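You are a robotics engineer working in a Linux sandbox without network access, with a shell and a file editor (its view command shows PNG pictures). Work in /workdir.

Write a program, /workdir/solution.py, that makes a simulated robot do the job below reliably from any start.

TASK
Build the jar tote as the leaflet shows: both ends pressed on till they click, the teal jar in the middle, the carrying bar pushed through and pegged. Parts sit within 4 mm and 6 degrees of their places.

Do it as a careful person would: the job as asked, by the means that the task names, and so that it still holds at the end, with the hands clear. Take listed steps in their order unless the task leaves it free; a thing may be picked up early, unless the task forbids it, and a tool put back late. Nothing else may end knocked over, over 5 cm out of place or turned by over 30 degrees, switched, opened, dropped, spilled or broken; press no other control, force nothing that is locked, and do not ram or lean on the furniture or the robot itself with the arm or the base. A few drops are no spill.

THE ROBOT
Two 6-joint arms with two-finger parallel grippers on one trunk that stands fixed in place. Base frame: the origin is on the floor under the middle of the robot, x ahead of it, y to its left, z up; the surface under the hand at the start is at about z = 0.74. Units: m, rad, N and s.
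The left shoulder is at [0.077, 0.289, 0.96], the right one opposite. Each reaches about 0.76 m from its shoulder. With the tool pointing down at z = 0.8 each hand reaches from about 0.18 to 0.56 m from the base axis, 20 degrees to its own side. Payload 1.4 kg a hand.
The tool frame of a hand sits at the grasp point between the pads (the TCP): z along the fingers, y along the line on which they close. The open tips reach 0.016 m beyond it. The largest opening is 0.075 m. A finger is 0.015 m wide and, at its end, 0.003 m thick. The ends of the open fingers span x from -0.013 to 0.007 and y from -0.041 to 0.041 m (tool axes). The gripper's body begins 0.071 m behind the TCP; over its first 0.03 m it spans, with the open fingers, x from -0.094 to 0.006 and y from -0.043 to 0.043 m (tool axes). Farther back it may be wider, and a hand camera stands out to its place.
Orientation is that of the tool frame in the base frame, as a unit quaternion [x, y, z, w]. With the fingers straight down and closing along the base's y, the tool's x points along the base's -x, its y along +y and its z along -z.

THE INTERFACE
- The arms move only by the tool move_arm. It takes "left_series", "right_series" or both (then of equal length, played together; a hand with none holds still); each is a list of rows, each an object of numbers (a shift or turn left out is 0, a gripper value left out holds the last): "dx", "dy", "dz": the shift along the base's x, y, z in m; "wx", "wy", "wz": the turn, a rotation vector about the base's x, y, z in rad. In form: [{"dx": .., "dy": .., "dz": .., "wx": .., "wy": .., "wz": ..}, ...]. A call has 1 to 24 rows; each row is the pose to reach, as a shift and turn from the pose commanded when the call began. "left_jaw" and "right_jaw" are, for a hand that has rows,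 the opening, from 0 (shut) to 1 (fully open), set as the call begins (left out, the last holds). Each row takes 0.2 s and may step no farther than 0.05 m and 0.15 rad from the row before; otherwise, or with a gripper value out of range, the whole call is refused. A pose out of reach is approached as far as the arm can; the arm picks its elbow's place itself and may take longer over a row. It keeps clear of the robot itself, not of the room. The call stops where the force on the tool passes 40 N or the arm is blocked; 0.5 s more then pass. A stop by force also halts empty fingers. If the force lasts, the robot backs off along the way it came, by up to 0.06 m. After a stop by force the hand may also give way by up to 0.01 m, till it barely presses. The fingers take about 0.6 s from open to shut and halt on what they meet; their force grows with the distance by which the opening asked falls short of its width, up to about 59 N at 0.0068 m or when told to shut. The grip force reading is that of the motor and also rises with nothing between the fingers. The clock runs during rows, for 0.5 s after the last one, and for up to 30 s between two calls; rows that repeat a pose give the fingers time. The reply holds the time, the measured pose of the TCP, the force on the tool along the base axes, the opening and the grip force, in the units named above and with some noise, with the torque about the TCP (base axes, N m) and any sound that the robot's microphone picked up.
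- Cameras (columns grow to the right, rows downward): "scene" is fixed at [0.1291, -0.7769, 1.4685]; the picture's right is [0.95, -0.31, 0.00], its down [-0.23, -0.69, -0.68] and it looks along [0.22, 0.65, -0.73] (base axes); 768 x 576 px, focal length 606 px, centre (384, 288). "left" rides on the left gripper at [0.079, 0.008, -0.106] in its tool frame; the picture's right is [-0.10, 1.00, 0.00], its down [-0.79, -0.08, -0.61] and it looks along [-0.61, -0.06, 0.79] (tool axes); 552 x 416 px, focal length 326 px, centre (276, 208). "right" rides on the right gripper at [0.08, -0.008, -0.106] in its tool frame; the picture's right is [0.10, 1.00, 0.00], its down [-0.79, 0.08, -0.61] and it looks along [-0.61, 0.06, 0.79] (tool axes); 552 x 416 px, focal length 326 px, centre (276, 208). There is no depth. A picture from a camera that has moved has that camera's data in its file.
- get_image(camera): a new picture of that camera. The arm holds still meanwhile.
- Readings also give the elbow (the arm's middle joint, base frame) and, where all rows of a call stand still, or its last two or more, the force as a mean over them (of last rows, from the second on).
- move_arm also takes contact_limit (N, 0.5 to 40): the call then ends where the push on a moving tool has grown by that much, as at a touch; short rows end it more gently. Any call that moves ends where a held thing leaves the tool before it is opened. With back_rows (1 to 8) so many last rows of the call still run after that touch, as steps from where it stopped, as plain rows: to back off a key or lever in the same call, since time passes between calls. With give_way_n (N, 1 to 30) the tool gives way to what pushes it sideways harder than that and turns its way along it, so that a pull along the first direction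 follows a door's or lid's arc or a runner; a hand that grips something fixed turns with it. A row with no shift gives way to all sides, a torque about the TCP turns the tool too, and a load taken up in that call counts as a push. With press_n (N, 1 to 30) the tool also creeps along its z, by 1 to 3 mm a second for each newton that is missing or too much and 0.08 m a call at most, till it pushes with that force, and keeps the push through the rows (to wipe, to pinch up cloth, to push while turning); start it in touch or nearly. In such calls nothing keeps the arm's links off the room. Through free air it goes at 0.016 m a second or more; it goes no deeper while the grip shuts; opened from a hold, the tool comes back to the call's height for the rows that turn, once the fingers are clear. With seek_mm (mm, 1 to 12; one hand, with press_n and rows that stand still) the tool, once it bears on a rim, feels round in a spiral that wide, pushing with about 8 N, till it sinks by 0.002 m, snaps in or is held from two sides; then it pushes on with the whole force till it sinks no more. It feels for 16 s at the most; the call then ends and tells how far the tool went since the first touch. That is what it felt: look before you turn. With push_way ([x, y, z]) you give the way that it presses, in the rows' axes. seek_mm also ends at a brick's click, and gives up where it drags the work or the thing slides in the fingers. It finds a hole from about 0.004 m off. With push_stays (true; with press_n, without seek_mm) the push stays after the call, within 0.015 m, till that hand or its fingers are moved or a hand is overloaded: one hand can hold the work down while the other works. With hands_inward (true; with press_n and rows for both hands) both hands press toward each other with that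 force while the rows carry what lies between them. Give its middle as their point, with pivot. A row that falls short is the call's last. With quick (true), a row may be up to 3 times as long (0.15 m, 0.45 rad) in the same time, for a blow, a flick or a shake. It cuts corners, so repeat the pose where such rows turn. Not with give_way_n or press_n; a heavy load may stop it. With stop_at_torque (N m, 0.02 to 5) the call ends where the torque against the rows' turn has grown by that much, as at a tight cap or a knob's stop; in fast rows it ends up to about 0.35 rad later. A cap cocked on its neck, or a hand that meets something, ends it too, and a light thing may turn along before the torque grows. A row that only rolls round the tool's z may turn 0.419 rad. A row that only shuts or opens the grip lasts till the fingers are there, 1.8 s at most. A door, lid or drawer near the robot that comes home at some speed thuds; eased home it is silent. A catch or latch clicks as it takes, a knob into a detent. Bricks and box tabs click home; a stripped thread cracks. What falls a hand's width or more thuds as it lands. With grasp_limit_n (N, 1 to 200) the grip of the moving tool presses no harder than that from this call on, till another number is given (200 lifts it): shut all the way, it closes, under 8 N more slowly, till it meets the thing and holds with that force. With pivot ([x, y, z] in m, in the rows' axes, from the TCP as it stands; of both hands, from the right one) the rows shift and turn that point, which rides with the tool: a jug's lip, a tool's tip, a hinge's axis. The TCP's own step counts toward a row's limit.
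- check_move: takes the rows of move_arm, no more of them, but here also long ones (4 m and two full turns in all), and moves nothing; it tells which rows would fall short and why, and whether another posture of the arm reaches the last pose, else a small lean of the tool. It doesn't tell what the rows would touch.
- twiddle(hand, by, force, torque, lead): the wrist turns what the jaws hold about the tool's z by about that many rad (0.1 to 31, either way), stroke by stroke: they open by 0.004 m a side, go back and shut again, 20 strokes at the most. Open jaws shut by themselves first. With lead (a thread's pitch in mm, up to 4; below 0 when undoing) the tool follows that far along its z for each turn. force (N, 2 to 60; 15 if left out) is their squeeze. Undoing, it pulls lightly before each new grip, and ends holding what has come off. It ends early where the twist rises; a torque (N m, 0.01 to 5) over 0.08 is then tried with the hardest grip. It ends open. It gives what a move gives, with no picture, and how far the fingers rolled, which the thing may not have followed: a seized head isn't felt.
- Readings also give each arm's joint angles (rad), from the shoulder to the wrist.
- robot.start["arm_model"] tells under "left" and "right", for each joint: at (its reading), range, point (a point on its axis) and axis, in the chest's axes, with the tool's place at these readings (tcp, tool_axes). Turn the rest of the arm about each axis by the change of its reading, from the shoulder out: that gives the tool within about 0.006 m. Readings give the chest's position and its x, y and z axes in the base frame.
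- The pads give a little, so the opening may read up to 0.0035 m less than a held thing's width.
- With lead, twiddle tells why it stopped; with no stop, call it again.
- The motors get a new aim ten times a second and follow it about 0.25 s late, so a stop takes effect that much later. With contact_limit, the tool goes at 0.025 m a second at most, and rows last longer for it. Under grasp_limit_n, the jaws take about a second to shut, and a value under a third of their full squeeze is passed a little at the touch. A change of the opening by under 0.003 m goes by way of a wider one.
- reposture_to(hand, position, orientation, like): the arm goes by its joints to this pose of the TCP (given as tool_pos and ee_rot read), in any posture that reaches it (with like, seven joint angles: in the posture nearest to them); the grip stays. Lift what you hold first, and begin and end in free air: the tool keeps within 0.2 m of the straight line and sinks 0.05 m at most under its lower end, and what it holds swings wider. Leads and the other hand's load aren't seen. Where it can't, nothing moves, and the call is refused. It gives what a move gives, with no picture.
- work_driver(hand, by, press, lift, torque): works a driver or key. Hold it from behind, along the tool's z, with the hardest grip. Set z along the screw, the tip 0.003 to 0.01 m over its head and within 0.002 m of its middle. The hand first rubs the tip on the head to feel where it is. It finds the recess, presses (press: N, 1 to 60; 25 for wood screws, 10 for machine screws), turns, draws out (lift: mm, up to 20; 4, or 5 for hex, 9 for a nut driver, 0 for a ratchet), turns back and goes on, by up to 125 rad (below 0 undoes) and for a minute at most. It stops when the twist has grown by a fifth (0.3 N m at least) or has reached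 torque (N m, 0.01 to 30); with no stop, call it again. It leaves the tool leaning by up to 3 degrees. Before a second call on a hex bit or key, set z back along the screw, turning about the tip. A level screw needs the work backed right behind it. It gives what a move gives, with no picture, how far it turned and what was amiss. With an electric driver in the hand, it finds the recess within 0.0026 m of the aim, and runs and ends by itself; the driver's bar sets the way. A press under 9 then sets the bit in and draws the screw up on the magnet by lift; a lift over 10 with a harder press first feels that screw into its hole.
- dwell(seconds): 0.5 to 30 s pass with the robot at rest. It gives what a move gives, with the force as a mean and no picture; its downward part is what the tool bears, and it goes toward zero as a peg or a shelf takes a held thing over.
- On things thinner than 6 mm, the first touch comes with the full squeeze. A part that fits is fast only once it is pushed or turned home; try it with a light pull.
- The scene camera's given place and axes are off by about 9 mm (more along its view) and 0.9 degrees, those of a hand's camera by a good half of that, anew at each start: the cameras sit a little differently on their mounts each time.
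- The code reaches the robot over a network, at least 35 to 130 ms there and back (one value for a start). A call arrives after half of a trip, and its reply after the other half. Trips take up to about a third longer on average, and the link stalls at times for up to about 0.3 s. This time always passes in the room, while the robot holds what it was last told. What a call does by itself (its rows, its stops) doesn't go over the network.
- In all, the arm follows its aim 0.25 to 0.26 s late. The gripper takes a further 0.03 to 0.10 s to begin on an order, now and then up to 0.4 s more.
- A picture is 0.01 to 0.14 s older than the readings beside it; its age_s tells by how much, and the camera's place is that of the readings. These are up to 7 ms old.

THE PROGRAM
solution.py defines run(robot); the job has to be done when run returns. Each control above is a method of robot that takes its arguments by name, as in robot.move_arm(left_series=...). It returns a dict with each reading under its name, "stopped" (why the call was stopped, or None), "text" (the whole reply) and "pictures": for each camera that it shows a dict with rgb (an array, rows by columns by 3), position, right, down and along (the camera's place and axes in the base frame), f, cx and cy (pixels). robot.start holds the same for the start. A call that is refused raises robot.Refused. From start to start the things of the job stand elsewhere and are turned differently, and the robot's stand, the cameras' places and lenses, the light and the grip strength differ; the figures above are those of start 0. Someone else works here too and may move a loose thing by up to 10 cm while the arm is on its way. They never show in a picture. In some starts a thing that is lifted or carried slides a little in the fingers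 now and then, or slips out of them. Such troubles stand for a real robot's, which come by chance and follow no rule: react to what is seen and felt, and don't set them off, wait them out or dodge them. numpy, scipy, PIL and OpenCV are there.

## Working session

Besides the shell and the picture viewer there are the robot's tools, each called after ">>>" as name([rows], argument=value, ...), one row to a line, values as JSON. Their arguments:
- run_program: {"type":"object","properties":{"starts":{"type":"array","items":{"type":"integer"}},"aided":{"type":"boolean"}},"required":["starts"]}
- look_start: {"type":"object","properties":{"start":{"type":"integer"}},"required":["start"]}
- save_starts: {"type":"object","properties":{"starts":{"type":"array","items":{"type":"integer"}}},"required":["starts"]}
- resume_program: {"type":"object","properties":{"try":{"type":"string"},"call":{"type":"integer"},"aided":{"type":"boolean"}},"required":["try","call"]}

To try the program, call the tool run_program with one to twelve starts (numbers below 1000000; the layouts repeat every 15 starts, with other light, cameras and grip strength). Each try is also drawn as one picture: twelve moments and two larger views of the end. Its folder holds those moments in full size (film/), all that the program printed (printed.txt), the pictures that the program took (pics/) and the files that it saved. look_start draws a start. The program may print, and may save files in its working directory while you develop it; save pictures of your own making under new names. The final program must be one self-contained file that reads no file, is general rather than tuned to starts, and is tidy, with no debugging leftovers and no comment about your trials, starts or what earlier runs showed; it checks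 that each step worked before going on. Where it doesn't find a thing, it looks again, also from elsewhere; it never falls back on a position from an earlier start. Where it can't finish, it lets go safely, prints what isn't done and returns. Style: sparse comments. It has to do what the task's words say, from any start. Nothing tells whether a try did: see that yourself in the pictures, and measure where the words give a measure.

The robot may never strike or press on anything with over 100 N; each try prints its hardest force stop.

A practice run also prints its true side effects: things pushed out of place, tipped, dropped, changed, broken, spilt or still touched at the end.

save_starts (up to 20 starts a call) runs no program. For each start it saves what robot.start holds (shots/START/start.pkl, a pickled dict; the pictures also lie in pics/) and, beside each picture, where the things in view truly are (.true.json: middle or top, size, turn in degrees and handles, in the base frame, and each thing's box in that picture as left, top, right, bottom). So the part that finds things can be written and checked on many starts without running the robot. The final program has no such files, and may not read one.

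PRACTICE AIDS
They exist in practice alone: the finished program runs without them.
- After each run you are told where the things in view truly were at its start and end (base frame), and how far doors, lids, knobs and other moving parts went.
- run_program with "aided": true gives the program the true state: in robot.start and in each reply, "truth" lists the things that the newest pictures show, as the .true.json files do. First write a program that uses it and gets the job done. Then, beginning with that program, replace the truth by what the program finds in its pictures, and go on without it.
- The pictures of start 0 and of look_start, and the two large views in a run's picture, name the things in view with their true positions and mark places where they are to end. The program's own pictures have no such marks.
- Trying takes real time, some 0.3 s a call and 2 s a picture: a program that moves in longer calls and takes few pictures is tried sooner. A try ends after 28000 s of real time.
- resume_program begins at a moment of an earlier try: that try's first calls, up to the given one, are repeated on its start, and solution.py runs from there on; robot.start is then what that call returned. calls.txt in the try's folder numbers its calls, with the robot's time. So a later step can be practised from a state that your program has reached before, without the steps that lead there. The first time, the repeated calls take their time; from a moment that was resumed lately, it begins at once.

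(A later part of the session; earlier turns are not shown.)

```bash
cd /workdir; cat src/e_arm.py src/f_world.py
```

```text
# ---------------------------------------------------------------- what is believed, and how surely

def doubt(shift, turn):
    """Six standard deviations from millimetres and degrees."""
    return np.r_[np.broadcast_to(shift, 3) * MM, np.broadcast_to(turn, 3) * DEG]


class Belief:
    """One Kalman filter over the errors of both arms, their cameras and all things."""

    def __init__(self):
        self.P = np.zeros((0, 0))
        self.members = []

    def join(self, member, sigma):
        member.slot = np.arange(len(sigma)) + len(self.P)
        self.P = np.pad(self.P, (0, len(sigma)))
        self.members.append(member)
        self.loosen(member.slot, sigma)

    def leave(self, member):
        self.members.remove(member)
        self.P = np.delete(np.delete(self.P, member.slot, 0), member.slot, 1)
        for each in self.members:
            each.slot = each.slot - len(member.slot) * (each.slot > member.slot[0])

    def loosen(self, slot, sigma, keep=1.0):
        self.P[slot] *= keep
        self.P[:, slot] *= keep
        root = np.diag(sigma) if np.ndim(sigma) == 1 else sigma
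        self.P[np.ix_(slot, slot)] += root @ root.T

    def sway(self, member):
        """How the errors twist a member about the base origin."""
        H = np.zeros((6, len(self.P)))
        while member is not None:
            H[:, member.slot] += member.sway()
            member = member.parent
        return H

    def between(self, member, other):
        """How the errors twist a member as the other one has it."""
        return adjoint(inv(other.pose())) @ (self.sway(member) - self.sway(other))

    def spread(self, member, other):
        H = self.between(member, other)
        return H @ self.P @ H.T

    def learn(self, member, other, seen, information, pull=0):
        """Takes in that the member lies at the pose seen from the other, or off it as pull says."""
        total = np.zeros(len(self.P))
        for _ in range(3):
            H = self.between(member, other)
            miss = unscrew(seen @ inv(member.pose()) @ other.pose())
            gain = self.P @ H.T @ np.linalg.inv(np.eye(6) + information @ H @ self.P @ H.T)
            step = gain @ (information @ (miss + H @ total) + pull) - total
            total += step
            for each in self.members:
                each.correct(step[each.slot])
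            if abs(step).max() < 0.004:
                break
        self.P -= gain @ information @ H @ self.P
        self.P = (self.P + self.P.T) / 2

    def attach(self, thing, parent):
        twist, T = self.sway(thing) - self.sway(parent), thing.pose()
        thing.parent, thing.place = parent, T if parent is None else inv(parent.pose()) @ T
        self.restate(thing.slot, np.linalg.solve(thing.sway(), twist))

    def restate(self, slot, rows):
        change = np.eye(len(self.P))
        change[slot] = rows
        self.P = change @ self.P @ change.T


class Thing:
    """A body whose place is given in its parent: the table (None), a hand or another thing."""

    def __init__(self, kind, shape, place, parent=None):
        self.kind, self.shape, self.place, self.parent = kind, shape, place, parent
        self.hits = self.misses = 0
        self.site = None

    def pose(self):
        return self.place if self.parent is None else self.parent.pose() @ self.place

    def middle(self):
        return carry(self.pose(), self.shape.middle)

    def sway(self):
        frame = pose(carry(self.place, self.shape.middle))
        return adjoint(frame if self.parent is None else self.parent.pose() @ frame)

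    def correct(self, step):
        if step.any():
            self.place = shifted(turned(self.place, step[3:], carry(self.place, self.shape.middle)), step[:3])


class Camera:
    def __init__(self, name, picture, arm=None):
        self.name, self.parent, self.lens = name, arm, Lens(picture)
        self.given = self.place = camera_pose(picture) if arm is None else inv(arm.chain.first) @ camera_pose(picture)
        self.table = table_tone(picture)

    def pose(self):
        return self.place if self.parent is None else self.parent.pose() @ self.place

    def sway(self):
        return adjoint(self.pose())

    def correct(self, step):
        self.place = self.place @ screw(step)


# ---------------------------------------------------------------- the arms

ROW = ("dx", "dy", "dz", "wx", "wy", "wz")
WIDEST = 0.075
STIFFNESS = np.array([80, 80, 80, 10, 10, 10])
TRAIL = np.array([5, 3, 4.5, 5.5, 5.5, 5.5]) * 0.001
TRAIL_BY_WEIGHT = np.array([0, 1.2, 1, 3.5, 10, 0]) * 0.001
PLAY = 0.003
FINEST = 0.0008
ARM_BALLS = 16
STRAY = 0.002


class Arm:
    """Moves in true joint angles, which differ from the readings by errors that the belief learns."""

    def __init__(self, robot, hand, belief):
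        self.robot, self.hand, self.belief = robot, hand, belief
        self.chain = Chain(robot.start, hand)
        self.parent = self.held = None
        self.reply, self.heard = robot.start, ""
        self.opening = robot.start[hand + "_grip_width"]
        self.read = self.aim = self.chain.solve(self.chain.first)
        self.side = np.zeros(6)
        self.rest = np.array([0 if hand == "left" else -0.8, -0.35, 0.45, -0.5, 0, 0])
        # Rows: joint offsets, sag under weight, play in the gears, the unexplained rest, base and tool offsets.
        self.errors = np.zeros((6, 6))
        self.errors[0] = np.array([0, 0.4, -0.3, 0, 0, 0]) * DEG
        self.errors[1] = np.array([0, 0.06, 0.03, 0.3, 0.5, 0]) * DEG
        self.errors[2] = np.array([-2.5, 0, 0, -0.5, -1, -1]) * 0.001
        self.errors[4, 4], self.now = -DEG, None
        self.errors[4, [0, 2]] = gap(self.pose(), self.chain.first)[[0, 2]] + MM
        belief.join(self, np.r_[np.array([0.4, 0.5, 0.5, 2.2, 1.3, 2.2, 0, 0.08, 0.12, 0.3, 0.5, 0.3]) * DEG,
                                np.array([1, 0.5, 0.5, 1.5, 1.5, 2]) * 0.001, np.full(6, STRAY),
                                doubt((2, 2.5, 1.5), (0.2, 0.4, 0.3)), doubt((0.7, 0.3, 1.5), 0.2)])
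        # The readings are zeroed so that the tool starts near its read place, whatever the joints' offsets.
        drift = (adjoint(pose(-self.chain.first[:3, 3])) @ belief.sway(self))[[0, 2]]
        drift[:, self.slot[24:27]] *= -1
        belief.restate(self.slot[[24, 26]], -drift)
        self.camera = Camera(hand, robot.start["pictures"][hand], self)
        belief.join(self.camera, doubt((4, 5, 6), 0.4))
        # For each joint, how far the command lies off the reading: on average, and more while it moves.
        self.trail = np.c_[np.zeros(6), TRAIL]
        self.trail_doubt = np.tile(np.diag([0.005, 0.002]) ** 2, (6, 1, 1))
        self.correct(np.zeros(36))

    def correct(self, step):
        self.errors = self.errors + step.reshape(6, 6)
        self.now = None

    def factors(self, read, side):
        return np.stack(np.broadcast_arrays(1, self.chain.weight(read), side, 1), -2)

    def state(self):
        if self.now is None:
            factors = self.factors(self.read, self.side)
            q = self.read + (factors * self.errors[:4]).sum(0)
            self.now = q, self.tool(q), factors
        return self.now

    def joints(self):
        return self.state()[0]

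    def pose(self):
        return self.state()[1]

    def base(self):
        foot = pose(self.chain.points[0])
        return foot @ screw(self.errors[4]) @ inv(foot)

    def tool(self, q):
        return self.base() @ self.chain.tool(q) @ screw(self.errors[5])

    def solve(self, T):
        return self.chain.solve(inv(self.base()) @ T @ screw(-self.errors[5]))

    def room(self, q):
        """How far, in rad, the joints stay from their limits and the elbow from straight."""
        read = q - self.errors[0]
        fore = self.chain.points[3] - self.chain.points[2]
        bend = q[..., 2] + np.arctan2(fore[0], fore[2])
        room = np.minimum(np.minimum(read - self.chain.low, self.chain.high - read).min(-1), (bend - 0.2) / 2)
        return np.nan_to_num(np.minimum(room, 1.4 - abs(q[..., 4])), nan=-1)

    def sway(self):
        q, T, factors = self.state()
        twists = adjoint(self.base()) @ self.chain.twists(q)
        return np.hstack([twists * row for row in factors] + [adjoint(pose(self.chain.points[0])), adjoint(T)])

    def balls(self, q, opening):
        """Balls that fill the arm and then the hand, at each of the joint angles q."""
        frames, p = self.base() @ self.chain.links(q), self.chain.points
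        hand = hand_balls(round(opening / MM))
        parts = [(frames[:, 1], np.linspace(p[1], p[2], 6), 0.052),
                 (frames[:, 2], np.linspace(p[2] + 0.055 * EZ, p[3], 6), 0.038),
                 (frames[:, 3], p[4] + np.array([(0.05, 0, 0.01), (0.07, 0, 0.01), (0, 0, 0), (0, 0, 0.045)]), 0.037),
                 (frames[:, 5] @ self.chain.home @ screw(self.errors[5]), hand[:, :3], hand[:, 3])]
        found = []
        for T, centres, radius in parts:
            centres = centres @ T[:, :3, :3].transpose(0, 2, 1) + T[:, None, :3, 3]
            found.append(np.dstack([centres, np.broadcast_to(radius, centres.shape[:2])]))
        return np.concatenate(found, 1)

    def note(self, T):
        read = self.chain.solve(T)
        if np.isnan(read).any():
            return
        change = read - self.read
        keep = np.exp(-norm(change) / 0.5)
        self.belief.loosen(self.slot[18:24], np.full(6, STRAY * np.sqrt(1 - keep ** 2)), keep)
        self.errors[3] *= keep
        self.side = np.clip(self.side + change / PLAY, -1, 1)
        self.read, self.now = read, None

    def send(self, rows, jaw=None, **options):
        options[self.hand + "_series"] = [dict(zip(ROW, map(float, row))) for row in rows]
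        if jaw is not None:
            options[self.hand + "_jaw"] = float(np.clip(jaw / WIDEST, 0, 1))
        self.reply = self.robot.move_arm(**options)
        self.opening = self.reply[self.hand + "_grip_width"]
        self.heard += str(self.reply.get("heard") or "")
        self.note(pose(self.reply[self.hand + "_tool_pos"],
                       Rotation.from_quat(self.reply[self.hand + "_ee_rot"]).as_matrix()))

    def grip(self, opening, **options):
        self.send(np.zeros((5, 6)), opening, **options)

    def drive(self, path, push=None, free=True, jaw=None):
        """Follows true joint angles, one set a row, leading each joint by what its friction takes.

        push holds for each row a force and torque, about the base origin, that the tool is to exert.
        """
        if np.isnan(path).any():
            raise Trouble(f"out of the {self.hand} arm's reach")
        steps = np.diff(path, axis=0, prepend=self.joints()[None])
        ways = np.array(list(itertools.accumulate(steps / FINEST, lambda a, b: np.clip(a + b, -1, 1),
                                                  initial=np.zeros(6)))[1:])
        sides = np.where(abs(ways) > 0.9, ways, self.side)
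        goals = path - (self.factors(path - self.errors[0], sides) * self.errors[:4]).sum(-2)
        aims = goals + self.trail[:, 0] + (self.trail[:, 1] + TRAIL_BY_WEIGHT * abs(self.chain.weight(goals))) * ways
        if push is not None:
            aims += np.einsum("nij,ni->nj", self.chain.twists(path), push) / STIFFNESS
        lead = int(abs(aims[0] - self.aim).sum() / 0.07)
        aims = np.r_[np.linspace(self.aim, aims[0], lead + 1, endpoint=False)[1:], aims]
        for first in range(0, len(aims), 20):
            chunk, origin = aims[first:first + 20], self.chain.tool(self.aim)
            self.send([gap(origin, T) for T in self.chain.tool(chunk)], jaw)
            self.aim = chunk[-1]
            if self.reply["stopped"]:
                self.aim = self.read
                self.trail_doubt[:, 0, 0] += 0.01 ** 2
                raise Trouble(f"the {self.hand} arm was stopped: {self.reply['stopped']}")
        self.side, self.now = np.where(abs(ways[-1]) > 0.9, sides[-1], self.side), None
        self.trail_doubt[:, 0, 0] += 0.001 ** 2 + (0.002 * min(norm(steps).sum(), 1)) ** 2
        if free:
            terms = np.c_[np.ones(6), ways[-1]] * (abs(ways[-1]) > 0.9)[:, None]
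            miss = goals[-1] - self.read
            lever = np.einsum("jab,jb->ja", self.trail_doubt, terms)
            gain = lever / ((lever * terms).sum(1, keepdims=True) + 0.004 ** 2)
            self.trail += gain * miss[:, None]
            self.trail_doubt -= gain[:, :, None] * lever[:, None]

    def line(self, start, goal, pace=0.03, last=0.002):
        """Joint angles along a straight joint move, eased at both ends; pace is in metres a row."""
        step = gap(self.tool(start), self.tool(goal))
        length = max(norm(step[:3]), 0.3 * norm(step[3:]), 0.35 * abs(goal - start).max(), 1e-6)
        marks, stride = [length], last
        while marks[-1] > stride:
            marks.append(marks[-1] - stride)
            stride = min(1.7 * stride, pace, max(marks[-1] / 2, min(0.012, pace)))
        return start + np.outer(marks[::-1], goal - start) / length

    def straight(self, start, goal, pace=0.01, last=0.001):
        """Joint angles along a straight move of the tool."""
        first, second = self.solve(start), self.solve(goal)
        if np.isnan([first, second]).any():
            raise Trouble(f"out of the {self.hand} arm's reach")
        shares = (self.line(first, second, pace, last) - first) @ (second - first) / max(norm(second - first) ** 2, 1e-18)
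        return self.solve(np.array([stepped(start, share * gap(start, goal)) for share in shares]))
# ---------------------------------------------------------------- the room: looking and moving in it

STOCK = {"floor": 1, "stand": 1, "end": 2, "slat": 4, "bar": 1, "block": 1, "teal jar": 1, "jar": 2, "peg": 2}
FAR = 0.04
PLATFORM = Shape().box(-200, 150, -450, 450, 0, 122, BLACK).done(0.1)
LEAFLET = Shape().loft([[(0, y, 0), (200, y, 275), (300, y, 0)] for y in (-330, 330)], WHITE).done(0.1)
WALL = Shape().box(-500, 1000, 0, 300, 0, 900, WHITE).done(0.3)
CLEAR_SIGHT = unit((-0.32, 0, 1))


def trace(*a):
    pass


def sound(found):
    return found.count >= 10 and found.support > 0.5 and found.support + found.colour > 1.0


class World:
    def __init__(self, robot):
        self.robot, self.belief, self.rng = robot, Belief(), np.random.default_rng(1)
        self.arms = [Arm(robot, hand, self.belief) for hand in HANDS]
        self.scene = Camera("scene", robot.start["pictures"]["scene"])
        self.belief.join(self.scene, doubt((7, 7, 12), 0.8))
        self.things = []
        self.wall, self.leaflet = 0.44, (0.6, -0.07)

    def other(self, arm):
        return self.arms[arm is self.arms[0]]

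    def add(self, kind, place, sigma):
        thing = Thing(kind, SHAPES[kind], place)
        self.belief.join(thing, sigma)
        self.things.append(thing)
        return thing

    def forget(self, thing):
        self.things.remove(thing)
        self.belief.leave(thing)

    def lose(self, thing):
        """A thing is not where it was. One that carries others is kept, but may be anywhere near."""
< truncated lines 336-349 >
...hing.site, thing.place = site, stepped(site.goal @ middle, share * site.offset(thing)) @ inv(middle)
        self.belief.loosen(thing.slot, usual * np.sqrt(share), keep=0)

    def all(self, kind):
        return [thing for thing in self.things if thing.kind == kind]

    def riders(self, thing, apart=()):
        """The parts that sit in a thing, and those that sit in them."""
        direct = [part for part in self.things if part.parent is thing and part not in apart]
        return direct + [rider for part in direct for rider in self.riders(part, apart)]

    def robot_parts(self, camera, eye):
        """The solids and balls of the robot as a camera at the pose eye has them."""
        solids, balls, back = [], [], inv(eye)
        for arm in self.arms:
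            own = arm is camera.parent
            tool = inv(camera.place) if own else back @ arm.pose()
            solids += [(fingers(round(arm.opening / MM)), tool, MM), (PALM, tool, 2 * MM)]
            if not own:
                balls.append(arm.balls(arm.joints()[None], arm.opening)[0, :ARM_BALLS + 9])
        balls = np.concatenate(balls)
        return solids, np.c_[carry(back, balls[:, :3]), balls[:, 3]]

    def stage(self, thing, eye, parts, apart=()):
        """A thing with its riders as a camera at the pose eye has it: its shape, its pose and what may hide it."""
        back, members = inv(eye), [thing] + self.riders(thing, apart)
        whole = Cluster([(each.shape, inv(thing.pose()) @ each.pose()) for each in members]) if members[1:] else thing.shape
        solids = parts[0] + [(other.shape, back @ other.pose(), 0.7 * MM) for other in self.things if other not in members]
        centres = np.array([carry(T, shape.middle) for shape, T, _ in solids + [(whole, back @ thing.pose(), 0)]])
        radii = np.array([shape.radius for shape, _, _ in solids] + [whole.radius + 0.02])
        cones = np.arcsin(np.minimum(radii / norm(centres), 1)) + np.pi * (radii > norm(centres))
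        angles = np.arccos(np.clip(unit(centres) @ unit(centres[-1]), -1, 1))
        near = (angles < cones + cones[-1]) & (norm(centres) - radii < norm(centres[-1]) + radii[-1])
        return whole, back @ thing.pose(), ([solid for solid, keep in zip(solids, near) if keep], parts[1])

    def picture(self, camera):
        picture = self.robot.get_image(camera=camera.name)["pictures"][camera.name]
        if camera.parent is not None:
            camera.parent.note(camera_pose(picture) @ inv(camera.given))
        view = View(picture, camera.table)
        view.covered = view.silhouette(*self.robot_parts(camera, camera.pose()))
        return view

    def slack(self, thing):
        """How far a thing may have gone unnoticed, along its parent's axes; one column a way."""
        if thing.parent is None:
            ways = doubt((8, 8, 0), (0, 0, 6))
        elif thing.parent in self.arms:
            ways = doubt((5, 0.3, 5), (0.5, 6, 0.5))
        elif thing.kind == "end":
            return np.array([[0.0855, 0, 0, 0, 1, 0]]).T * 3 * DEG
        elif thing.site is not None and thing.site.name == "bar":
            ways = doubt(0.5, 0.2)
        else:
            ways = doubt(3, 3)
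        lengthwise = {"slat": 0.015, "bar": 0.025}.get(thing.kind, 0) * (1 if thing.site is None else 0.25)
        return np.c_[np.diag(ways), np.r_[lengthwise * thing.place[:3, 0], 0, 0, 0]]

    def vagueness(self, thing, camera, point=None):
        """How unsure it is, across the line of sight, where a camera has a point that goes with a thing."""
        X = carry(inv(camera.pose()), thing.middle() if point is None else point)
        across = skew(unit(X)) @ np.c_[np.eye(3), -skew(X)]
        return np.sqrt(np.trace(across @ self.belief.spread(thing, camera) @ across.T))

    def sight(self, view, camera, thing, focus):
        """Looks for one thing where it is expected. None if it is out of sight, else whether it is there."""
        eye = camera.pose()
        shape, expected, blockers = self.stage(thing, eye, self.robot_parts(camera, eye), focus)
        spread = self.belief.spread(thing, camera)
        if self.vagueness(thing, camera) > 0.008:
            if STOCK[thing.kind] > 1 and self.vagueness(self.all("floor")[0], camera, thing.middle()) > 0.008:
                return None
            found = max((view.find(shape, expected, spread, blockers, self.rng) for _ in range(3)),
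                        key=lambda found: found.support * (found.count > 20))
            if found.support < 0.7 or found.count < 0.4 * view.whole(shape, found.pose):
                return None if found.count < 0.6 * view.whole(shape, found.pose) else False
        else:
            found = view.find(shape, expected, spread, blockers, self.rng)
        if found.count < 14:
            return None
        plain = found.count > min(100, 0.3 * view.whole(shape, found.pose))
        if plain and (thing in focus or found.support < 0.7):
            for scale in (1,) if sound(found) else (1, 1, 2, 3) if thing.parent in self.arms else (1, 1, 1):
                slack = scale * adjoint(inv(eye)) @ thing.sway() @ self.slack(thing)
                wide = view.find(shape, expected, spread + slack @ slack.T, blockers, self.rng)
                gain = (wide.support - found.support) * min(wide.count, found.count)
                if sound(wide) and wide.support > 0.68 and gain > max(7, 0.06 * found.count) and wide.count > 0.6 * found.count:
                    trace('   wide', thing.kind, '%.2f %d -> %.2f %d' % (found.support, found.count, wide.support, wide.count), gap(found.pose, wide.pose))
                    self.belief.loosen(thing.slot, scale * self.slack(thing))
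                    found = wide
                    break
        thing.score = found[3:]
        if not sound(found):
            return False if plain else None
        self.belief.loosen(thing.slot, self.slack(thing)[:, :6] / 120)
        self.accept(thing, camera, found)
        return True

    def accept(self, thing, camera, found):
        """Learns from a sighting, allowing for the shape itself being a little unsure."""
        frame = adjoint(found.pose @ pose(thing.shape.middle))
        sigma = 0.12 * MM * np.r_[np.ones(3), np.ones(3) / thing.shape.radius]
        share = np.linalg.inv(np.eye(6) + found.information @ (frame * sigma ** 2) @ frame.T)
        self.belief.learn(thing, camera, found.pose, share @ found.information, share @ found.pull)

    def check(self, view, camera, things, focus=()):
        """Corrects the belief by a picture, the things that show most first; returns those that it confirms."""
        eye, seen, sizes = camera.pose(), [], {}
        parts = self.robot_parts(camera, eye)
        for thing in things:
            riding = thing.parent in self.things and thing not in focus
            if not riding and view.frames(carry(inv(eye) @ thing.pose(), thing.shape.probes)).sum() + len(self.riders(thing)) > 0:
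                sizes[thing] = len(view.outline(*self.stage(thing, eye, parts, focus), 8).points)
        for thing in sorted(filter(sizes.get, sizes), key=sizes.get, reverse=True):
            there = self.sight(view, camera, thing, focus)
            if there:
                thing.hits, thing.misses = thing.hits + 1, 0
                seen.append(thing)
            elif there is not None:
                thing.misses += 1
        return seen

    def look(self, camera, *focus):
        near = [thing for thing in self.things if any(
            norm(thing.middle() - other.middle()) < 0.1 + thing.shape.radius for other in focus)]
        return self.check(self.picture(camera), camera, near, focus)

    def see_fingers(self, arm, view):
        """The fingers in their own camera's picture tell how it sits on the hand."""
        shape = fingers(round(arm.opening / MM))
        spread = self.belief.spread(arm, arm.camera)
        found = view.find(shape, inv(arm.camera.place), spread, ([], np.zeros((0, 4))), self.rng)
        if found.support > 0.6:
            self.belief.learn(arm, arm.camera, found.pose, found.information / 2, found.pull / 2)

    def aimed(self, arm, eyes, targets, rolls):
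        """Tool poses that put a hand's camera at the eyes, with the targets clear of the fingers."""
        sight = unit(targets - eyes)
        side = unit(np.cross(EZ, sight))
        side = side * np.cos(rolls)[:, None] + np.cross(sight, side) * np.sin(rolls)[:, None]
        T = np.tile(np.eye(4), (len(eyes), 1, 1))
        T[:, :3, :3] = np.dstack([np.cross(side, sight), side, sight]) @ np.array([np.cross(EY, CLEAR_SIGHT), EY, CLEAR_SIGHT])
        T[:, :3, 3] = eyes - T[:, :3, :3] @ arm.camera.place[:3, 3]
        return T

    def clearance(self, arm, q, opening, skip=(), load=None, lofty=False, moved=None):
        """The least distance from an arm and its load to all else, for each row of joint angles."""
        balls = arm.balls(q, opening)
        balls[:, :ARM_BALLS, 3] += 0.008
        if load is not None:
            tools = arm.tool(q) @ load.place
            probes = load.shape.probes @ tools[:, :3, :3].transpose(0, 2, 1) + tools[:, None, :3, 3]
            own = norm(probes[:, :, None] - balls[:, None, :12, :3]) - balls[:, None, :12, 3]
            balls = np.concatenate([balls, np.dstack([probes, np.zeros(probes.shape[:2])])], 1)
        points, radius = balls[..., :3].reshape(-1, 3), balls[..., 3].ravel()
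        height = points[:, 2] - radius - TABLE
        room = np.minimum(0.28 * height if lofty else height + 0.003, FAR)
        if load is not None:
            room.reshape(len(q), -1)[:, -1] = np.minimum(own.min((1, 2)) + 0.01, room.reshape(len(q), -1)[:, -1])
        solids = [(thing.shape, (moved or {}).get(thing, thing.pose())) for thing in self.things
                  if thing not in skip and thing.parent is not arm]
        solids += [(PLATFORM, pose(TABLE * EZ)), (WALL, pose((0, self.wall, TABLE))),
                   (LEAFLET, pose((*self.leaflet, TABLE)))]
        for shape, T in solids:
            corners = carry(T, shape.corners)
            near = np.nonzero(height + TABLE < corners[:, 2].max() + FAR)[0]
            local = carry(inv(T), points[near])
            box = norm(np.maximum(np.maximum(shape.low - local, local - shape.high), 0))
            close = box - radius[near] < room[near]
            if close.any():
                near, box = near[close], box[close]
                apart = shape.apart(local[close])
                room[near] = np.minimum(room[near], np.where(box > 0, np.maximum(apart, box), apart) - radius[near])
        other = self.other(arm)
        theirs = other.balls((moved or {}).get(other, other.joints())[None], other.opening)[0]
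        for group in np.split(theirs, [6, 12, ARM_BALLS + 5]):
            centre = group[:, :3].mean(0)
            near = np.nonzero(norm(points - centre) - radius < (norm(group[:, :3] - centre) + group[:, 3]).max() + FAR)[0]
            apart = (cdist(points[near], group[:, :3]) - group[:, 3]).min(1)
            room[near] = np.minimum(room[near], apart - radius[near] - 0.012)
        return room.reshape(len(q), -1).min(1)

    def stations(self, arm, ends):
        """Joint angles to travel by: raised and drawn-back copies of the ends, and poses all over the table."""
        base, poses = arm.chain.points[0], []
        for T in arm.tool(ends):
            inward = unit((base - T[:3, 3]) * (1, 1, 0))
            poses += [shifted(T, up * EZ + back * inward) for up in (0.04, 0.08, 0.13, 0.2) for back in (0, 0.04, 0.1)]
            poses += [shifted(T, -back * T[:3, 2]) for back in (0.04, 0.1)]
            poses += [stepped(T, self.rng.normal(size=6) * doubt(40, 12) + np.r_[0.07 * EZ, 0, 0, 0]) for _ in range(12)]
        for _ in range(90):
            turn, out, high, lean, spin = self.rng.uniform((-1.3, 0.2, 0.93, 0, -2), (1.3, 0.45, 1.15, 1.1, 2))
            R = rot(EZ * turn) @ rot(-EY * lean) @ rot(EZ * spin) @ arm.chain.home[:3, :3]
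            poses.append(pose((base[0] + out * np.cos(turn), base[1] + out * np.sin(turn), high), R))
        q = arm.solve(np.array(poses))
        q = np.r_[q, ends[0] + np.array([[1, 0, 0, 0, 0, 0], [0, 0, 0, 0, 0, 1], [1, 0, 0, 0, 0, 1]]) * (ends[1] - ends[0])]
        return q[arm.room(q) > 0.04]

    def route(self, arm, goal, opening):
        """Joint angles to pass on the way to the goal; the margin asked for grows away from both ends."""
        ends = np.array([arm.joints(), goal])
        scale = np.array([0.4, 0.4, 0.35, 0.22, 0.2, 0.15])

        def spare(q):
            return self.clearance(arm, q, opening, load=arm.held, lofty=True)

        def clear(q, margin):
            allowed = (least + 5 * margin * cdist(q * scale, ends * scale)).min(1)
            return spare(q) >= np.minimum(margin, allowed)

        def passable(a, b, margin):
            count = int(norm((b - a) * scale) / 0.012) + 2
            return clear(np.linspace(a, b, count + 1)[1:-1], margin).all()

        least = np.minimum(spare(ends), 0.02) - 0.0025
        if passable(*ends, 0.025):
            return ends
        for margin in (0.025, 0.016, 0.016, 0.009, 0.009):
            nodes = self.stations(arm, ends)
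            nodes = np.r_[ends, nodes[clear(nodes, margin)]]
            cost, known = cdist(nodes * scale, nodes * scale) + 0.06, set()
            for _ in range(120):
                before = dijkstra(cost, indices=1, return_predecessors=True)[1]
                if before[0] < 0:
                    break
                way = [0]
                while way[-1] != 1:
                    way.append(before[way[-1]])
                for a, b in zip(way, way[1:]):
                    if (a, b) not in known and not passable(nodes[a], nodes[b], margin):
                        cost[a, b] = cost[b, a] = 0
                        break
                    known.add((a, b))
                else:
                    return nodes[way]
        return None

    def go(self, arm, goal, jaw=None):
        """Takes an arm through free air to the joint angles; the other one makes way if it must."""
        if arm.room(goal) < 0:
            raise Trouble(f"out of the {arm.hand} arm's reach")
        opening = arm.opening if jaw is None else jaw
        way = self.route(arm, goal, opening)
        if way is None and abs(self.other(arm).joints() - self.other(arm).rest).max() > 0.1:
            self.park(self.other(arm))
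            way = self.route(arm, goal, opening)
        if way is None:
            raise Trouble(f"no way for the {arm.hand} arm")
        legs = [arm.line(a, b, last=0.008) for a, b in zip(way[:-2], way[1:-1])] + [arm.line(*way[-2:])]
        arm.drive(np.concatenate(legs), jaw=jaw)

    def park(self, arm):
        if abs(arm.joints() - arm.rest).max() > 0.1:
            if self.route(arm, arm.rest, arm.opening) is None:
                raise Trouble(f"the {arm.hand} arm is hemmed in")
            self.go(arm, arm.rest)
```

```bash
cd /workdir; sed -n 38,60p src/f_world.py; cat src/g_find.py src/h_grasp.py
```

```text
        self.things.remove(thing)
        self.belief.leave(thing)

    def lose(self, thing):
        """A thing is not where it was. One that carries others is kept, but may be anywhere near."""
        if self.riders(thing):
            self.belief.loosen(thing.slot, doubt((40, 40, 0.15), (0.05, 0.05, 12)), keep=0)
            thing.hits = 0
            for each in [thing] + self.riders(thing):
                each.misses = 0
        else:
            self.forget(thing)

    def seat(self, thing, site):
        """A seat holds a part more exactly than pictures show it, except in the ways that it leaves free."""
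        usual = doubt(1.5, 1.5)
        share = site.snug ** 2 / (site.snug ** 2 + usual ** 2)
        middle = pose(thing.shape.middle)
        thing.site, thing.place = site, stepped(site.goal @ middle, share * site.offset(thing)) @ inv(middle)
        self.belief.loosen(thing.slot, usual * np.sqrt(share), keep=0)

    def all(self, kind):
        return [thing for thing in self.things if thing.kind == kind]
# ---------------------------------------------------------------- finding the things

ROUND = ("jar", "teal jar", "peg")
HOLDERS = {"end": "stand", "peg": "block"}
# How each kind may lie on the table; the first way is the upright one.
RESTS = {kind: [np.eye(4)] for kind in SHAPES}
RESTS["end"].append(pose((-0.085, 0, 0.008), rot(EY * np.pi / 2)))
RESTS["slat"].append(pose((0, 0.014, 0.006), rot(EX * np.pi / 2)))
RESTS["bar"] = [pose(0.008 * EZ), pose(0.008 * EZ, rot(EX * np.pi / 2))]
RESTS["jar"].append(pose((-0.03, 0, 0.025), rot(EY * np.pi / 2)))
RESTS["teal jar"] = RESTS["jar"]
RESTS["peg"].append(pose((-0.026, 0, 0.007), rot(EY * np.pi / 2)))
WORK_AREA = np.array([(0.17, -0.62), (0.7, 0.52)])
# Shoulder, elbow and wrist for looking at the near, middle and far part of the table.
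GAZES = np.array([(-0.11, 0.3, -0.14), (-0.12, 0.14, -0.22), (0.02, -0.04, -0.34)])


def overlap(a, b, depth=0.002):
    if norm(a.middle() - b.middle()) > a.shape.radius + b.shape.radius:
        return False
    if {a.kind, b.kind} == {"peg", "block"} and abs(a.pose()[2, 3] - b.pose()[2, 3]) > 0.004:
        return False
    return any((second.shape.distance(carry(inv(second.pose()) @ first.pose(), first.shape.dots[:200])) < -depth).any()
               or norm(first.middle() - second.middle()) < 0.008 for first, second in ((a, b), (b, a)))


def leeway(kind, place, askew):
    """How far from a guess a thing may lie, one column a way."""
    ways = np.diag(doubt((35, 35, 20), 14) if askew else doubt((35, 35, 0.15), (0.05, 0.05, 14)))
    if kind in ROUND:
        ways[3:] -= np.outer(place[:3, 2], place[:3, 2]) @ ways[3:]
    return ways


def lowest(shape, T):
    return carry(T, shape.corners)[:, 2].min()


class Scout:
    """Finds the things that the world lacks, and how far the free table reaches."""

    def __init__(self, world):
        self.world = world
        self.green = np.zeros(GRID.shape[:2], bool)

    def lacking(self):
        return [kind for kind, count in STOCK.items() if len(self.world.all(kind)) < count]

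    def seeds(self, view, eye, known):
        """The pixels over the work area that show none of the known things."""
        u = np.dstack(np.meshgrid(*(np.arange(0, n, 4) for n in view.size))).reshape(-1, 2)
        rays = view.rays(u) @ eye[:3, :3].T
        spots = eye[:2, 3] + rays[:, :2] * (TABLE + 0.02 - eye[2, 3]) / np.minimum(rays[:, 2:], -1e-3)
        area = ((spots > WORK_AREA[0]) & (spots < WORK_AREA[1])).all(1).reshape(view.size[::-1] // 4)
        known = view.silhouette([(thing.shape, inv(eye) @ thing.pose(), 0) for thing in known])
        return cv2.resize(area.astype(np.uint8), tuple(view.size)) * (1 - view.covered) * (1 - known)

    def guesses(self, view, eye, kind, effort):
        """Where a thing may be: upright; with some effort also lying; with more also leaning on other things."""
        world, shape = self.world, SHAPES[kind]
        rests = RESTS[kind][:1 + effort]
        if effort > 1 and kind in GRASPS:
            tilts = [pose(R=rot(world.rng.normal(size=3) * (0.15, 0.25, 0))) @ rest for rest in rests + 2 * rests[-1:]]
            rests = rests + [shifted(T, (world.rng.uniform(0, 0.025) - lowest(shape, T)) * EZ) for T in tilts]
        bare = self.seeds(view, eye, world.things)
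        anywhere = self.seeds(view, eye, world.all(kind)) if effort > 1 else bare
        return [place for i, rest in enumerate(rests) for place in
                view.guesses(shape, rest, eye, anywhere if i > 2 else bare, world.rng)[:STOCK.get(kind, 1) + 3]]

    def candidates(self, view, camera, kind, effort):
        """Sightings of new things of a kind: each with its place, its leeway and the share of it that is in sight."""
        world, shape, eye = self.world, SHAPES[kind], camera.pose()
        parts, found, sway = world.robot_parts(camera, eye), [], world.belief.spread(None, camera)
        places = [(holder.pose() @ pose(seat), 0.3) for holder in world.all(HOLDERS.get(kind)) for seat in SEATS[kind]]
        for place, sunk in places + [(place, 0) for place in self.guesses(view, eye, kind, effort)]:
            trial, askew = Thing(kind, shape, place), effort and kind in GRASPS and not sunk
            if self.taken(trial, world.all(kind) if askew else world.things):
                continue
            blockers, fits = world.stage(trial, eye, parts)[2], []
            for ways in [leeway(kind, place, False) * (0.05 if sunk else 1)] + [leeway(kind, place, True)] * askew:
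                own = adjoint(inv(eye)) @ trial.sway() @ ways
                start = fits[0].pose if fits and fits[0].support > 0.7 else inv(eye) @ place
                fits.append(view.find(shape, start, own @ own.T + sway, blockers, world.rng, within=3 + 3 * len(fits)))
            fit = fits[-1] if fits[-1].support > fits[0].support - 0.03 else fits[0]
            if lowest(shape, eye @ fit.pose) > TABLE - 0.015 or not askew:
                found.append((fit, place, leeway(kind, place, askew), sunk + fit.count / view.whole(shape, fit.pose)))
        return sorted(found, key=lambda each: -each[0].support - 0.3 * each[0].colour - 0.1 * each[3])

    def taken(self, trial, things):
        return any(thing.shape.radius > 0.6 * trial.shape.radius and overlap(trial, thing) for thing in things)

    def discover(self, view, camera, kind, effort, ease):
        world = self.world
        for sighting, place, ways, share in self.candidates(view, camera, kind, effort):
            whole = sighting.support > 0.78 - ease and share > 0.75 - 2 * ease and sighting.count >= 15
            part = sighting.support > 0.92 - ease and share > 0.55 and sighting.count > 50
            trial = Thing(kind, SHAPES[kind], camera.pose() @ sighting.pose)
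            if (not (whole or part) or sighting.colour < 0.35 or len(world.all(kind)) == STOCK.get(kind)
                    or self.taken(trial, world.things)):
                continue
            for smaller in [thing for thing in world.things if overlap(trial, thing) and thing.parent is None]:
                world.forget(smaller)
            thing = world.add(kind, place, ways)
            world.accept(thing, camera, sighting)
            trace('found', kind, thing.middle(), thing.pose()[2, :3], '%.2f %.2f %d %.2f' % (*sighting[3:], share))
            if kind == "full stand":
                return self.unpack(thing)

    def unpack(self, stand):
        stand.kind, stand.shape = "stand", SHAPES["stand"]
        for seat in SEATS["end"]:
            end = self.world.add("end", pose(seat), doubt((1, 3, 0.3), (0.1, 1, 0.5)))
            end.parent = stand
            self.world.belief.attach(end, None)

    def scan(self, camera, effort=0):
        world, ease = self.world, 0.04 * min(max(effort - 1, 0), 1)
        view = world.picture(camera)
        world.check(view, camera, world.things, world.all("slat") + world.all("bar"))
        for thing in [thing for thing in world.things if thing.parent is None and thing.misses > min(thing.hits, 2)]:
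            world.lose(thing)
        if not world.all("floor"):
            self.discover(view, camera, "floor", 0, ease)
        if not world.all("floor") or world.vagueness(world.all("floor")[0], camera) > 0.008:
            return view
        if not world.all("stand") and not world.all("end"):
            self.discover(view, camera, "full stand", 0, ease + 0.08)
        for kind in self.lacking():
            if effort or kind not in ("stand", "end"):
                self.discover(view, camera, kind, effort, ease)
        if camera.parent is not None:
            X = carry(inv(camera.pose()), GRID)
            self.green |= view.frames(X) & (view.sample(view.paint_map(GREEN, 4), view.project(X) / 2) > 0.6)
        return view

    def bounds(self):
        """Puts the wall where the table's green ends on the left, and the leaflet where it ends ahead."""
        x, y = GRID[0, :, 0], GRID[:, 0, 1]
        for thing in self.world.things:
            self.green |= thing.shape.distance(carry(inv(thing.pose()), GRID.reshape(-1, 3))).reshape(len(y), -1) < 0.03
        self.world.wall = np.median(np.where(self.green, y[:, None], 0).max(0)[(x > 0.25) & (x < 0.5)]) + 0.01
        reach = np.where(self.green, x, 0).max(1)
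        bands = np.lib.stride_tricks.sliding_window_view(reach[y < 0.3], 40)
        first = np.sort(bands, 1)[:, -12:].mean(1).argmin()
        self.world.leaflet = np.percentile(bands[first], 60) + 0.005, y[first + 20]

    def viewpoints(self, first, stray):
        """Takes the free hands' cameras over the table, and yields one at each stop."""
        world = self.world
        for arm in (first, world.other(first)):
            turns = (0.6, -0.25) if arm.hand == "right" else (-0.7, 0.0)
            for turn, gazes in zip(turns, (GAZES[[1, 2, 0]], GAZES) if arm.held is None else ()):
                world.park(world.other(arm))
                for gaze in gazes:
                    aside = world.rng.uniform(-stray, stray, 6) * (0.25, 0.05, 0, 0, 0.15, 0.5)
                    world.go(arm, np.r_[turn, gaze, 0, 0] + aside, jaw=0.02)
                    yield arm.camera
                if turn > 0.5:
                    yield world.scene

    def survey(self):
        for camera in self.viewpoints(self.world.arms[1], 0):
            self.scan(camera)
        self.bounds()

    def search(self, first, rounds):
        """Looks from ever new places till each thing is known and has been seen a second time."""
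        for again in range(rounds):
            for camera in self.viewpoints(first, 1):
                self.scan(camera, 1 + again)
                if not self.lacking() and all(thing.hits for thing in self.world.things):
                    return
# ---------------------------------------------------------------- grasps, and the places where parts go

# The tool's pose in the thing's frame once it is held and as the fingers close, which may tip it.
Grasp = namedtuple("Grasp", "hold take width opening tip cost")
PAD = np.array([-1, 0, 8]) * MM
BACK, ABOVE = 0.025, 0.035


def pinch(point, across, along, lean, width, gap=8, cost=0.0, tip=0):
    along = rot(across * lean * DEG) @ along
    hold = pose(np.multiply(point, MM), np.c_[np.cross(across, along), across, along]) @ pose(-PAD)
    take = turned(hold, EX * tip * DEG, np.array([0, 0, 0.018]))
    take = take @ pose(-0.013 * abs(np.sin(tip * DEG)) * EZ)
    opening = min(width + 2 * gap + 14 * abs(np.sin(tip * DEG)), 74)
    return Grasp(hold, take, width * MM, opening * MM, tip, cost + (lean / 60) ** 2 + abs(tip) / 15)


def blind(x, lean):
    """Whether the hand's camera sees neither shoulder of a slat held like this."""
    return x > np.interp(lean, (-40, -10, 10, 30), (-10, -45, -45, -90))


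def make_grasps():
    leans = range(-130, 131, 10)
    grasps = {"end": [pinch((0, 0, 163), EX, -EZ, lean, 16, cost=0.3) for lean in leans]
              + [pinch((0, 0, 146), EY, -EZ, lean, 44) for lean in leans],
              "slat": [pinch((x, 0, 14), EY, -EZ, lean, 12, cost=(x / 80) ** 2 + blind(x, lean), tip=tip)
                       for x in range(-90, 91, 15) for lean in range(-40, 41, 10) for tip in (0, -15, 15, -25, 25, -35, 35)]
              + [pinch((x, -4, 14), EZ, EY, lean, 28, cost=1 + (x / 60) ** 2) for x in range(-90, 91, 30)
                 for lean in (-30, 0, 30)],
              "bar": [pinch((x, 0, 2), EY, -EZ, lean, 16) for x in range(-120, 121, 15) for lean in range(-45, 46, 15)]
              + [pinch((x, -3, 0), EZ, EY, lean, 16, cost=1) for x in range(-120, 121, 30) for lean in (-30, 0, 30)],
              "jar": [pinch((0, 0, 56), EY, -EZ, lean, 42.4) for lean in leans]
              + [pinch((0, 0, 30), EY, -EZ, lean, 50, cost=1) for lean in leans],
              "peg": [pinch((0, 0, 45), EY, -EZ, lean, 14) for lean in leans]}
    for kind, choice in grasps.items():
        bodies = [(grasp, hand_balls(round(grasp.width / MM))[:-FINGER_BALLS]) for grasp in choice]
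        grasps[kind] = [grasp for grasp, balls in bodies
                        if (SHAPES[kind].distance(carry(grasp.hold, balls[:, :3])) > balls[:, 3] + 0.003).all()]
    grasps["teal jar"] = grasps["jar"]
    return grasps


GRASPS = make_grasps()
# The turns that leave a thing as it was.
ALIKE = {kind: np.array([flat(0, 0, 0, yaw * DEG) for yaw in range(0, 360, 15)]) for kind in ROUND}
ALIKE["end"] = ALIKE["jar"][::12]
for name in ("slat", "bar"):
    ALIKE[name] = np.array([turned(np.eye(4), np.pi * axis, SHAPES[name].middle) for axis in (0 * EX, EX, EY, EZ)])


def straightening(kind, T):
    """Of the turns that leave a thing as it was, the one that best undoes the turn of the pose T."""
    return ALIKE[kind][np.einsum("ab,nba->n", T[:3, :3], ALIKE[kind][:, :3, :3]).argmax()]


class Site:
    """Where a part goes in its base, and how it gets there against the way.

    It arrives at hover, is lined up at ready till its key points are within play, and goes in by stages.
    It must be held within a span of its length. Snug tells how closely its seat, the goal in the floor, fixes it.
    """

    def __init__(self, name, kind, base, place, keys, play, hover, ready, stages, snug, way=EZ, span=(-150, 150)):
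        self.name, self.kind, self.base, self.place, self.goal, self.way = name, kind, base, place, place, way
        self.keys, self.play, self.span = np.array(keys) * MM, play * MM, np.array(span) * MM
        self.ready, self.stages, self.snug = ready, stages, snug
        self.hover = self.backed(hover * MM)

    def pose(self):
        return self.base.pose() @ self.place

    def backed(self, by):
        return shifted(self.ready, by * self.way)

    def miss(self, thing, step):
        """How far each key point of a thing is from where a step has it, along the site's axes."""
        return carry(inv(self.pose()) @ thing.pose(), self.keys) - carry(step, self.keys)

    def offset(self, thing):
        """The shift of a seated part's middle from its goal, and its turn."""
        middle = pose(thing.shape.middle)
        offset = gap(self.goal @ middle, thing.place @ straightening(self.kind, inv(self.goal) @ thing.place) @ middle)
        return offset * (1, 1, 1, 1, 1, self.kind not in ROUND)

    def holds(self, thing, within=3.5 * MM):
        offset = self.offset(thing)
        return norm(offset[:3]) < within and norm(offset[3:]) < 5 * DEG


def at(x=0.0, y=0.0, z=0.0):
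    return pose(np.array([x, y, z]) * MM)


def end_site(floor, side):
    return Site("end", "end", floor, at(115 * side, 0, 12), [(0, -20, 0), (0, 20, 0)], 1, 23, at(z=15), [[at(z=6)]],
                doubt(0.1, 0.05))


def slat_site(floor, side, level):
    """One tenon dips in, the shoulder is drawn against that end, and then the other tenon follows.

    Both come in over the ends' sloping flanks, which lead them into the slots.
    """
    mouth = 58 - 28 * level

    def slant(shift, low, high):
        first, second = (np.array([x, -side * np.interp(z, (-7, -2), (0, 2)), mouth + z]) for x, z in ((107, low), (-107, high)))
        along = unit(first - second)
        across = unit(np.cross(EZ, along))
        return pose(((first + second) / 2 + shift * EX) * MM, np.c_[along, across, np.cross(along, across)])

    stages = [[slant(-3, -2, 14), slant(-3, -9, 9)],
              [slant(3.5, -9, 9), slant(3.5, -9, 2), slant(3, -9, -2), slant(1.5, -13, -13)],
              [at(z=mouth - 18), at(z=-1)]]
    return Site(("lower slat", "upper slat")[level], "slat", floor, at(0, 43.1 * side, 26 + 28 * level),
                [(107, 0, 0), (-107, 0, 0)], 1.6, 15, slant(-3, 5, 20), stages, doubt((0.8, 0.4, 0.15), (1, 0.05, 0.15)))


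def jar_site(floor, side):
    kind = "jar" if side else "teal jar"
    return Site(kind, kind, floor, at(68 * side, 0, 12), [(0, 0, 0)], 2, 68, at(z=11), [[at(z=-1)]],
                doubt((1, 1, 0.15), (0.2, 0.2, 90)))


def circling(first, last, radii, count):
    """Steps from one point to another that wind round the way between them, and end on it."""
    across = np.linalg.svd(np.subtract([last], first))[2][1:]
    turns = 1.1 * np.arange(count)
    rings = np.linspace(*radii, count)[:, None] * np.c_[np.cos(turns), np.sin(turns)] @ across
    return [at(*point) for point in np.linspace(first, last, count) + rings] + [at(*last)]


def bar_site(floor, turn, leg):
    """Through the first end till the bar balances in it, on through the second end, and to the middle if need be.

    The second end rocks back at a touch, and drops over the tip when the circling bar finds its hole.
    """
    place, tip, snug = flat(0, 0, 0.1581, turn), [(147, 0, 0)], doubt((30, 0.6, 0.7), (0.7, 0.15, 0.25))
    if leg == 0:
        return Site("bar's first end", "bar", floor, place @ at(-115), tip, 0.6, 22, at(-159),
                    [[at(-148)], [at(-85)], [at()]], doubt((30, 0.6, 0.7), (0.7, 9, 9)), -EX, (-80, -20))
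    if leg == 1:
        stages = [circling((-34, 0, 0), (-33, 0, 0), (0.5, 2.2), 14), circling((-12, 0, 0), (0, 0, 0), (1.2, 1), 14)]
        return Site("bar", "bar", floor, place, tip, 1, 71, at(-44), stages, snug, -EX, (50, 95))
    return Site("bar", "bar", floor, place, tip, 2, 9, at(-2), [[at()]], snug, -EX, (-70, 70))


def peg_site(bar, side):
    stages = [circling((0, 0, 20), (0, 0, 14), (1.2, 1.2), 12), [at(z=0.5)]]
    site = Site("peg", "peg", bar, at(133.1 * side * np.sign(bar.place[0, 0]), 0, -14), [(0, 0, 0)], 0.8, 19,
                at(z=25), stages, doubt((30, 0.8, 0.5), (2, 2, 90)))
    site.goal = at(133.1 * side, 0, 143.5)
    return site


def way_out(tools):
    """The way by which open fingers leave a thing: up, unless one of them lies under it."""
    y, z = tools[..., :3, 1], tools[..., :3, 2]
    return unit(EZ - y * y[..., 2:] - z * abs(y[..., 2:]))


def strain(world, arm, poses, opening, skip, load=None, beside=None, ease=0.0):
    """The cost of each row of tool poses: small with room to spare, else infinite.

    The other arm is at rest or at the joint angles beside. The load holds points of the part at a row's last pose.
    """
    q = arm.solve(poses)
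    room = arm.room(q).min(1)
    able = np.nonzero(room > 0.03 - 10 * ease)[0]
    costs, other = np.full(len(poses), np.inf), world.other(arm)
    for some in np.array_split(able, len(able) // 200 + 1):
        if len(some):
            spare = world.clearance(arm, q[some].reshape(-1, 6), opening, skip,
                                    moved={other: other.rest if beside is None else beside})
            spare = spare.reshape(len(some), -1).min(1)
            if load is not None:
                links = arm.balls(q[some, -1], opening)[:, :ARM_BALLS]
                spare = np.minimum(spare, (norm(links[:, :, None, :3] - load) - links[..., 3:]).min((1, 2)) - 0.008)
            tight = 4 * (1 - np.minimum(spare / 0.01, 1)) ** 2 + 2 * (1 - np.minimum(room[some] / 0.25, 1)) ** 2
            costs[some] = np.where(spare > 0.0015 - ease, tight, np.inf)
    return costs


def moving(tools, *shifts):
    """Rows of poses: each tool pose under each of the shifts."""
    poses = np.repeat(tools[:, None], len(shifts), 1)
    for column, shift in enumerate(shifts):
        poses[:, column, :3, 3] += shift
    return poses


def strains(world, arm, frames, tools, openings, moves, skip, **options):
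    """Costs by tool pose, given in a thing's frame, and by frame; moves gives the shifts for tool poses."""
    costs = np.zeros((len(tools), len(frames)))
    for opening in np.unique(openings):
        some, back = np.unique(tools[openings == opening], axis=0, return_inverse=True)
        poses = (frames @ some[:, None]).reshape(-1, 4, 4)
        found = strain(world, arm, moving(poses, *moves(poses)), opening, skip, **options)
        costs[openings == opening] = found.reshape(len(some), -1)[back.ravel()]
    return costs


def taking(world, arm, thing, T, grasps, **options):
    def moves(tools):
        return -BACK * tools[:, :3, 2], ABOVE * EZ - BACK * tools[:, :3, 2], 0.045 * EZ, 0

    costs = strains(world, arm, T @ ALIKE[thing.kind], np.array([grasp.take for grasp in grasps]),
                    np.array([grasp.opening for grasp in grasps]), moves, [thing], **options)
    stands = ((T @ ALIKE[thing.kind])[:, 2, 2] > 0.99) & (thing.parent is None)
    return np.where(np.outer([grasp.tip != 0 for grasp in grasps], ~stands), np.inf, costs)


def leaving(world, arm, site, holds, widths, skip=(), ease=0.0):
    T, last = site.pose(), site.stages[-1][-1]
    shifts = np.linspace(last[:3, 3], site.hover[:3, 3], 4) @ T[:3, :3].T
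    costs = strains(world, arm, T @ ALIKE[site.kind], holds, widths + 0.006,
                    lambda tools: (shifts[0] + ABOVE * way_out(tools), *shifts), skip,
                    load=carry(T @ site.hover, SHAPES[site.kind].probes), ease=ease)
    tools = ALIKE[site.kind] @ holds[:, None]
    spots = (tools[..., :3, :3] @ PAD + tools[..., :3, 3])[..., 0]
    if site.kind == "bar":
        costs += 1.5 * (tools[..., 0, 0] < 0.5) + (site.span[1] - spots) / 0.05
    return np.where((spots > site.span[0] - 5 * ease) & (spots < site.span[1] + 5 * ease), costs, np.inf)


def placing(world, arm, site):
    """The costs of taking the thing in a hand to a site, for each turn that leaves it as it was."""
    return leaving(world, arm, site, inv(arm.held.place)[None], np.array([arm.opening]), [arm.held], 0.002)[0]


def passing(world, giver, thing, hold, width, sites):
    """How best to pass a thing to the other hand: the cost, the giver's joint angles, the grasp and its turn."""
    taker, rng, count = world.other(giver), world.rng, 400
    grasps = [grasp for grasp in GRASPS[thing.kind] if not grasp.tip]
    holds, widths = np.array([grasp.hold for grasp in grasps]), np.array([grasp.width for grasp in grasps])
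    puts = np.min([leaving(world, taker, site, holds, widths, [thing]).min(1) for site in sites], 0)
    own = np.minimum(puts, 8) + [grasp.cost * (1 + np.isinf(put)) for grasp, put in zip(grasps, puts)]
    grasps, own = [grasps[i] for i in np.argsort(own)[:40]], np.sort(own)[:40]
    middles = rng.uniform((0.27, -0.15, 0.96), (0.47, 0.15, 1.08), (count, 3))
    frames = np.array([pose(middle, rot(rng.normal(size=3) * 0.25) @ rot(EZ * rng.uniform(-np.pi, np.pi)))
                       @ pose(-thing.shape.middle) for middle in middles]) @ rng.choice(ALIKE[thing.kind], count)
    tools = frames @ hold
    costs = strain(world, giver, moving(tools, 0, -(BACK + ABOVE) * tools[:, :3, 2]), width + 0.016, [thing])
    found = [(np.inf, None, None, None)]
    for i in np.argsort(costs)[:min(np.isfinite(costs).sum(), 30)]:
        q = giver.solve(tools[i])
        total = costs[i] + own[:, None] + taking(world, taker, thing, frames[i], grasps, beside=q,
                                                 load=carry(frames[i], thing.shape.probes))
        best, turn = np.unravel_index(total.argmin(), total.shape)
        found.append((total.min(), q, grasps[best], ALIKE[thing.kind][turn]))
    return min(found, key=lambda each: each[0])
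```

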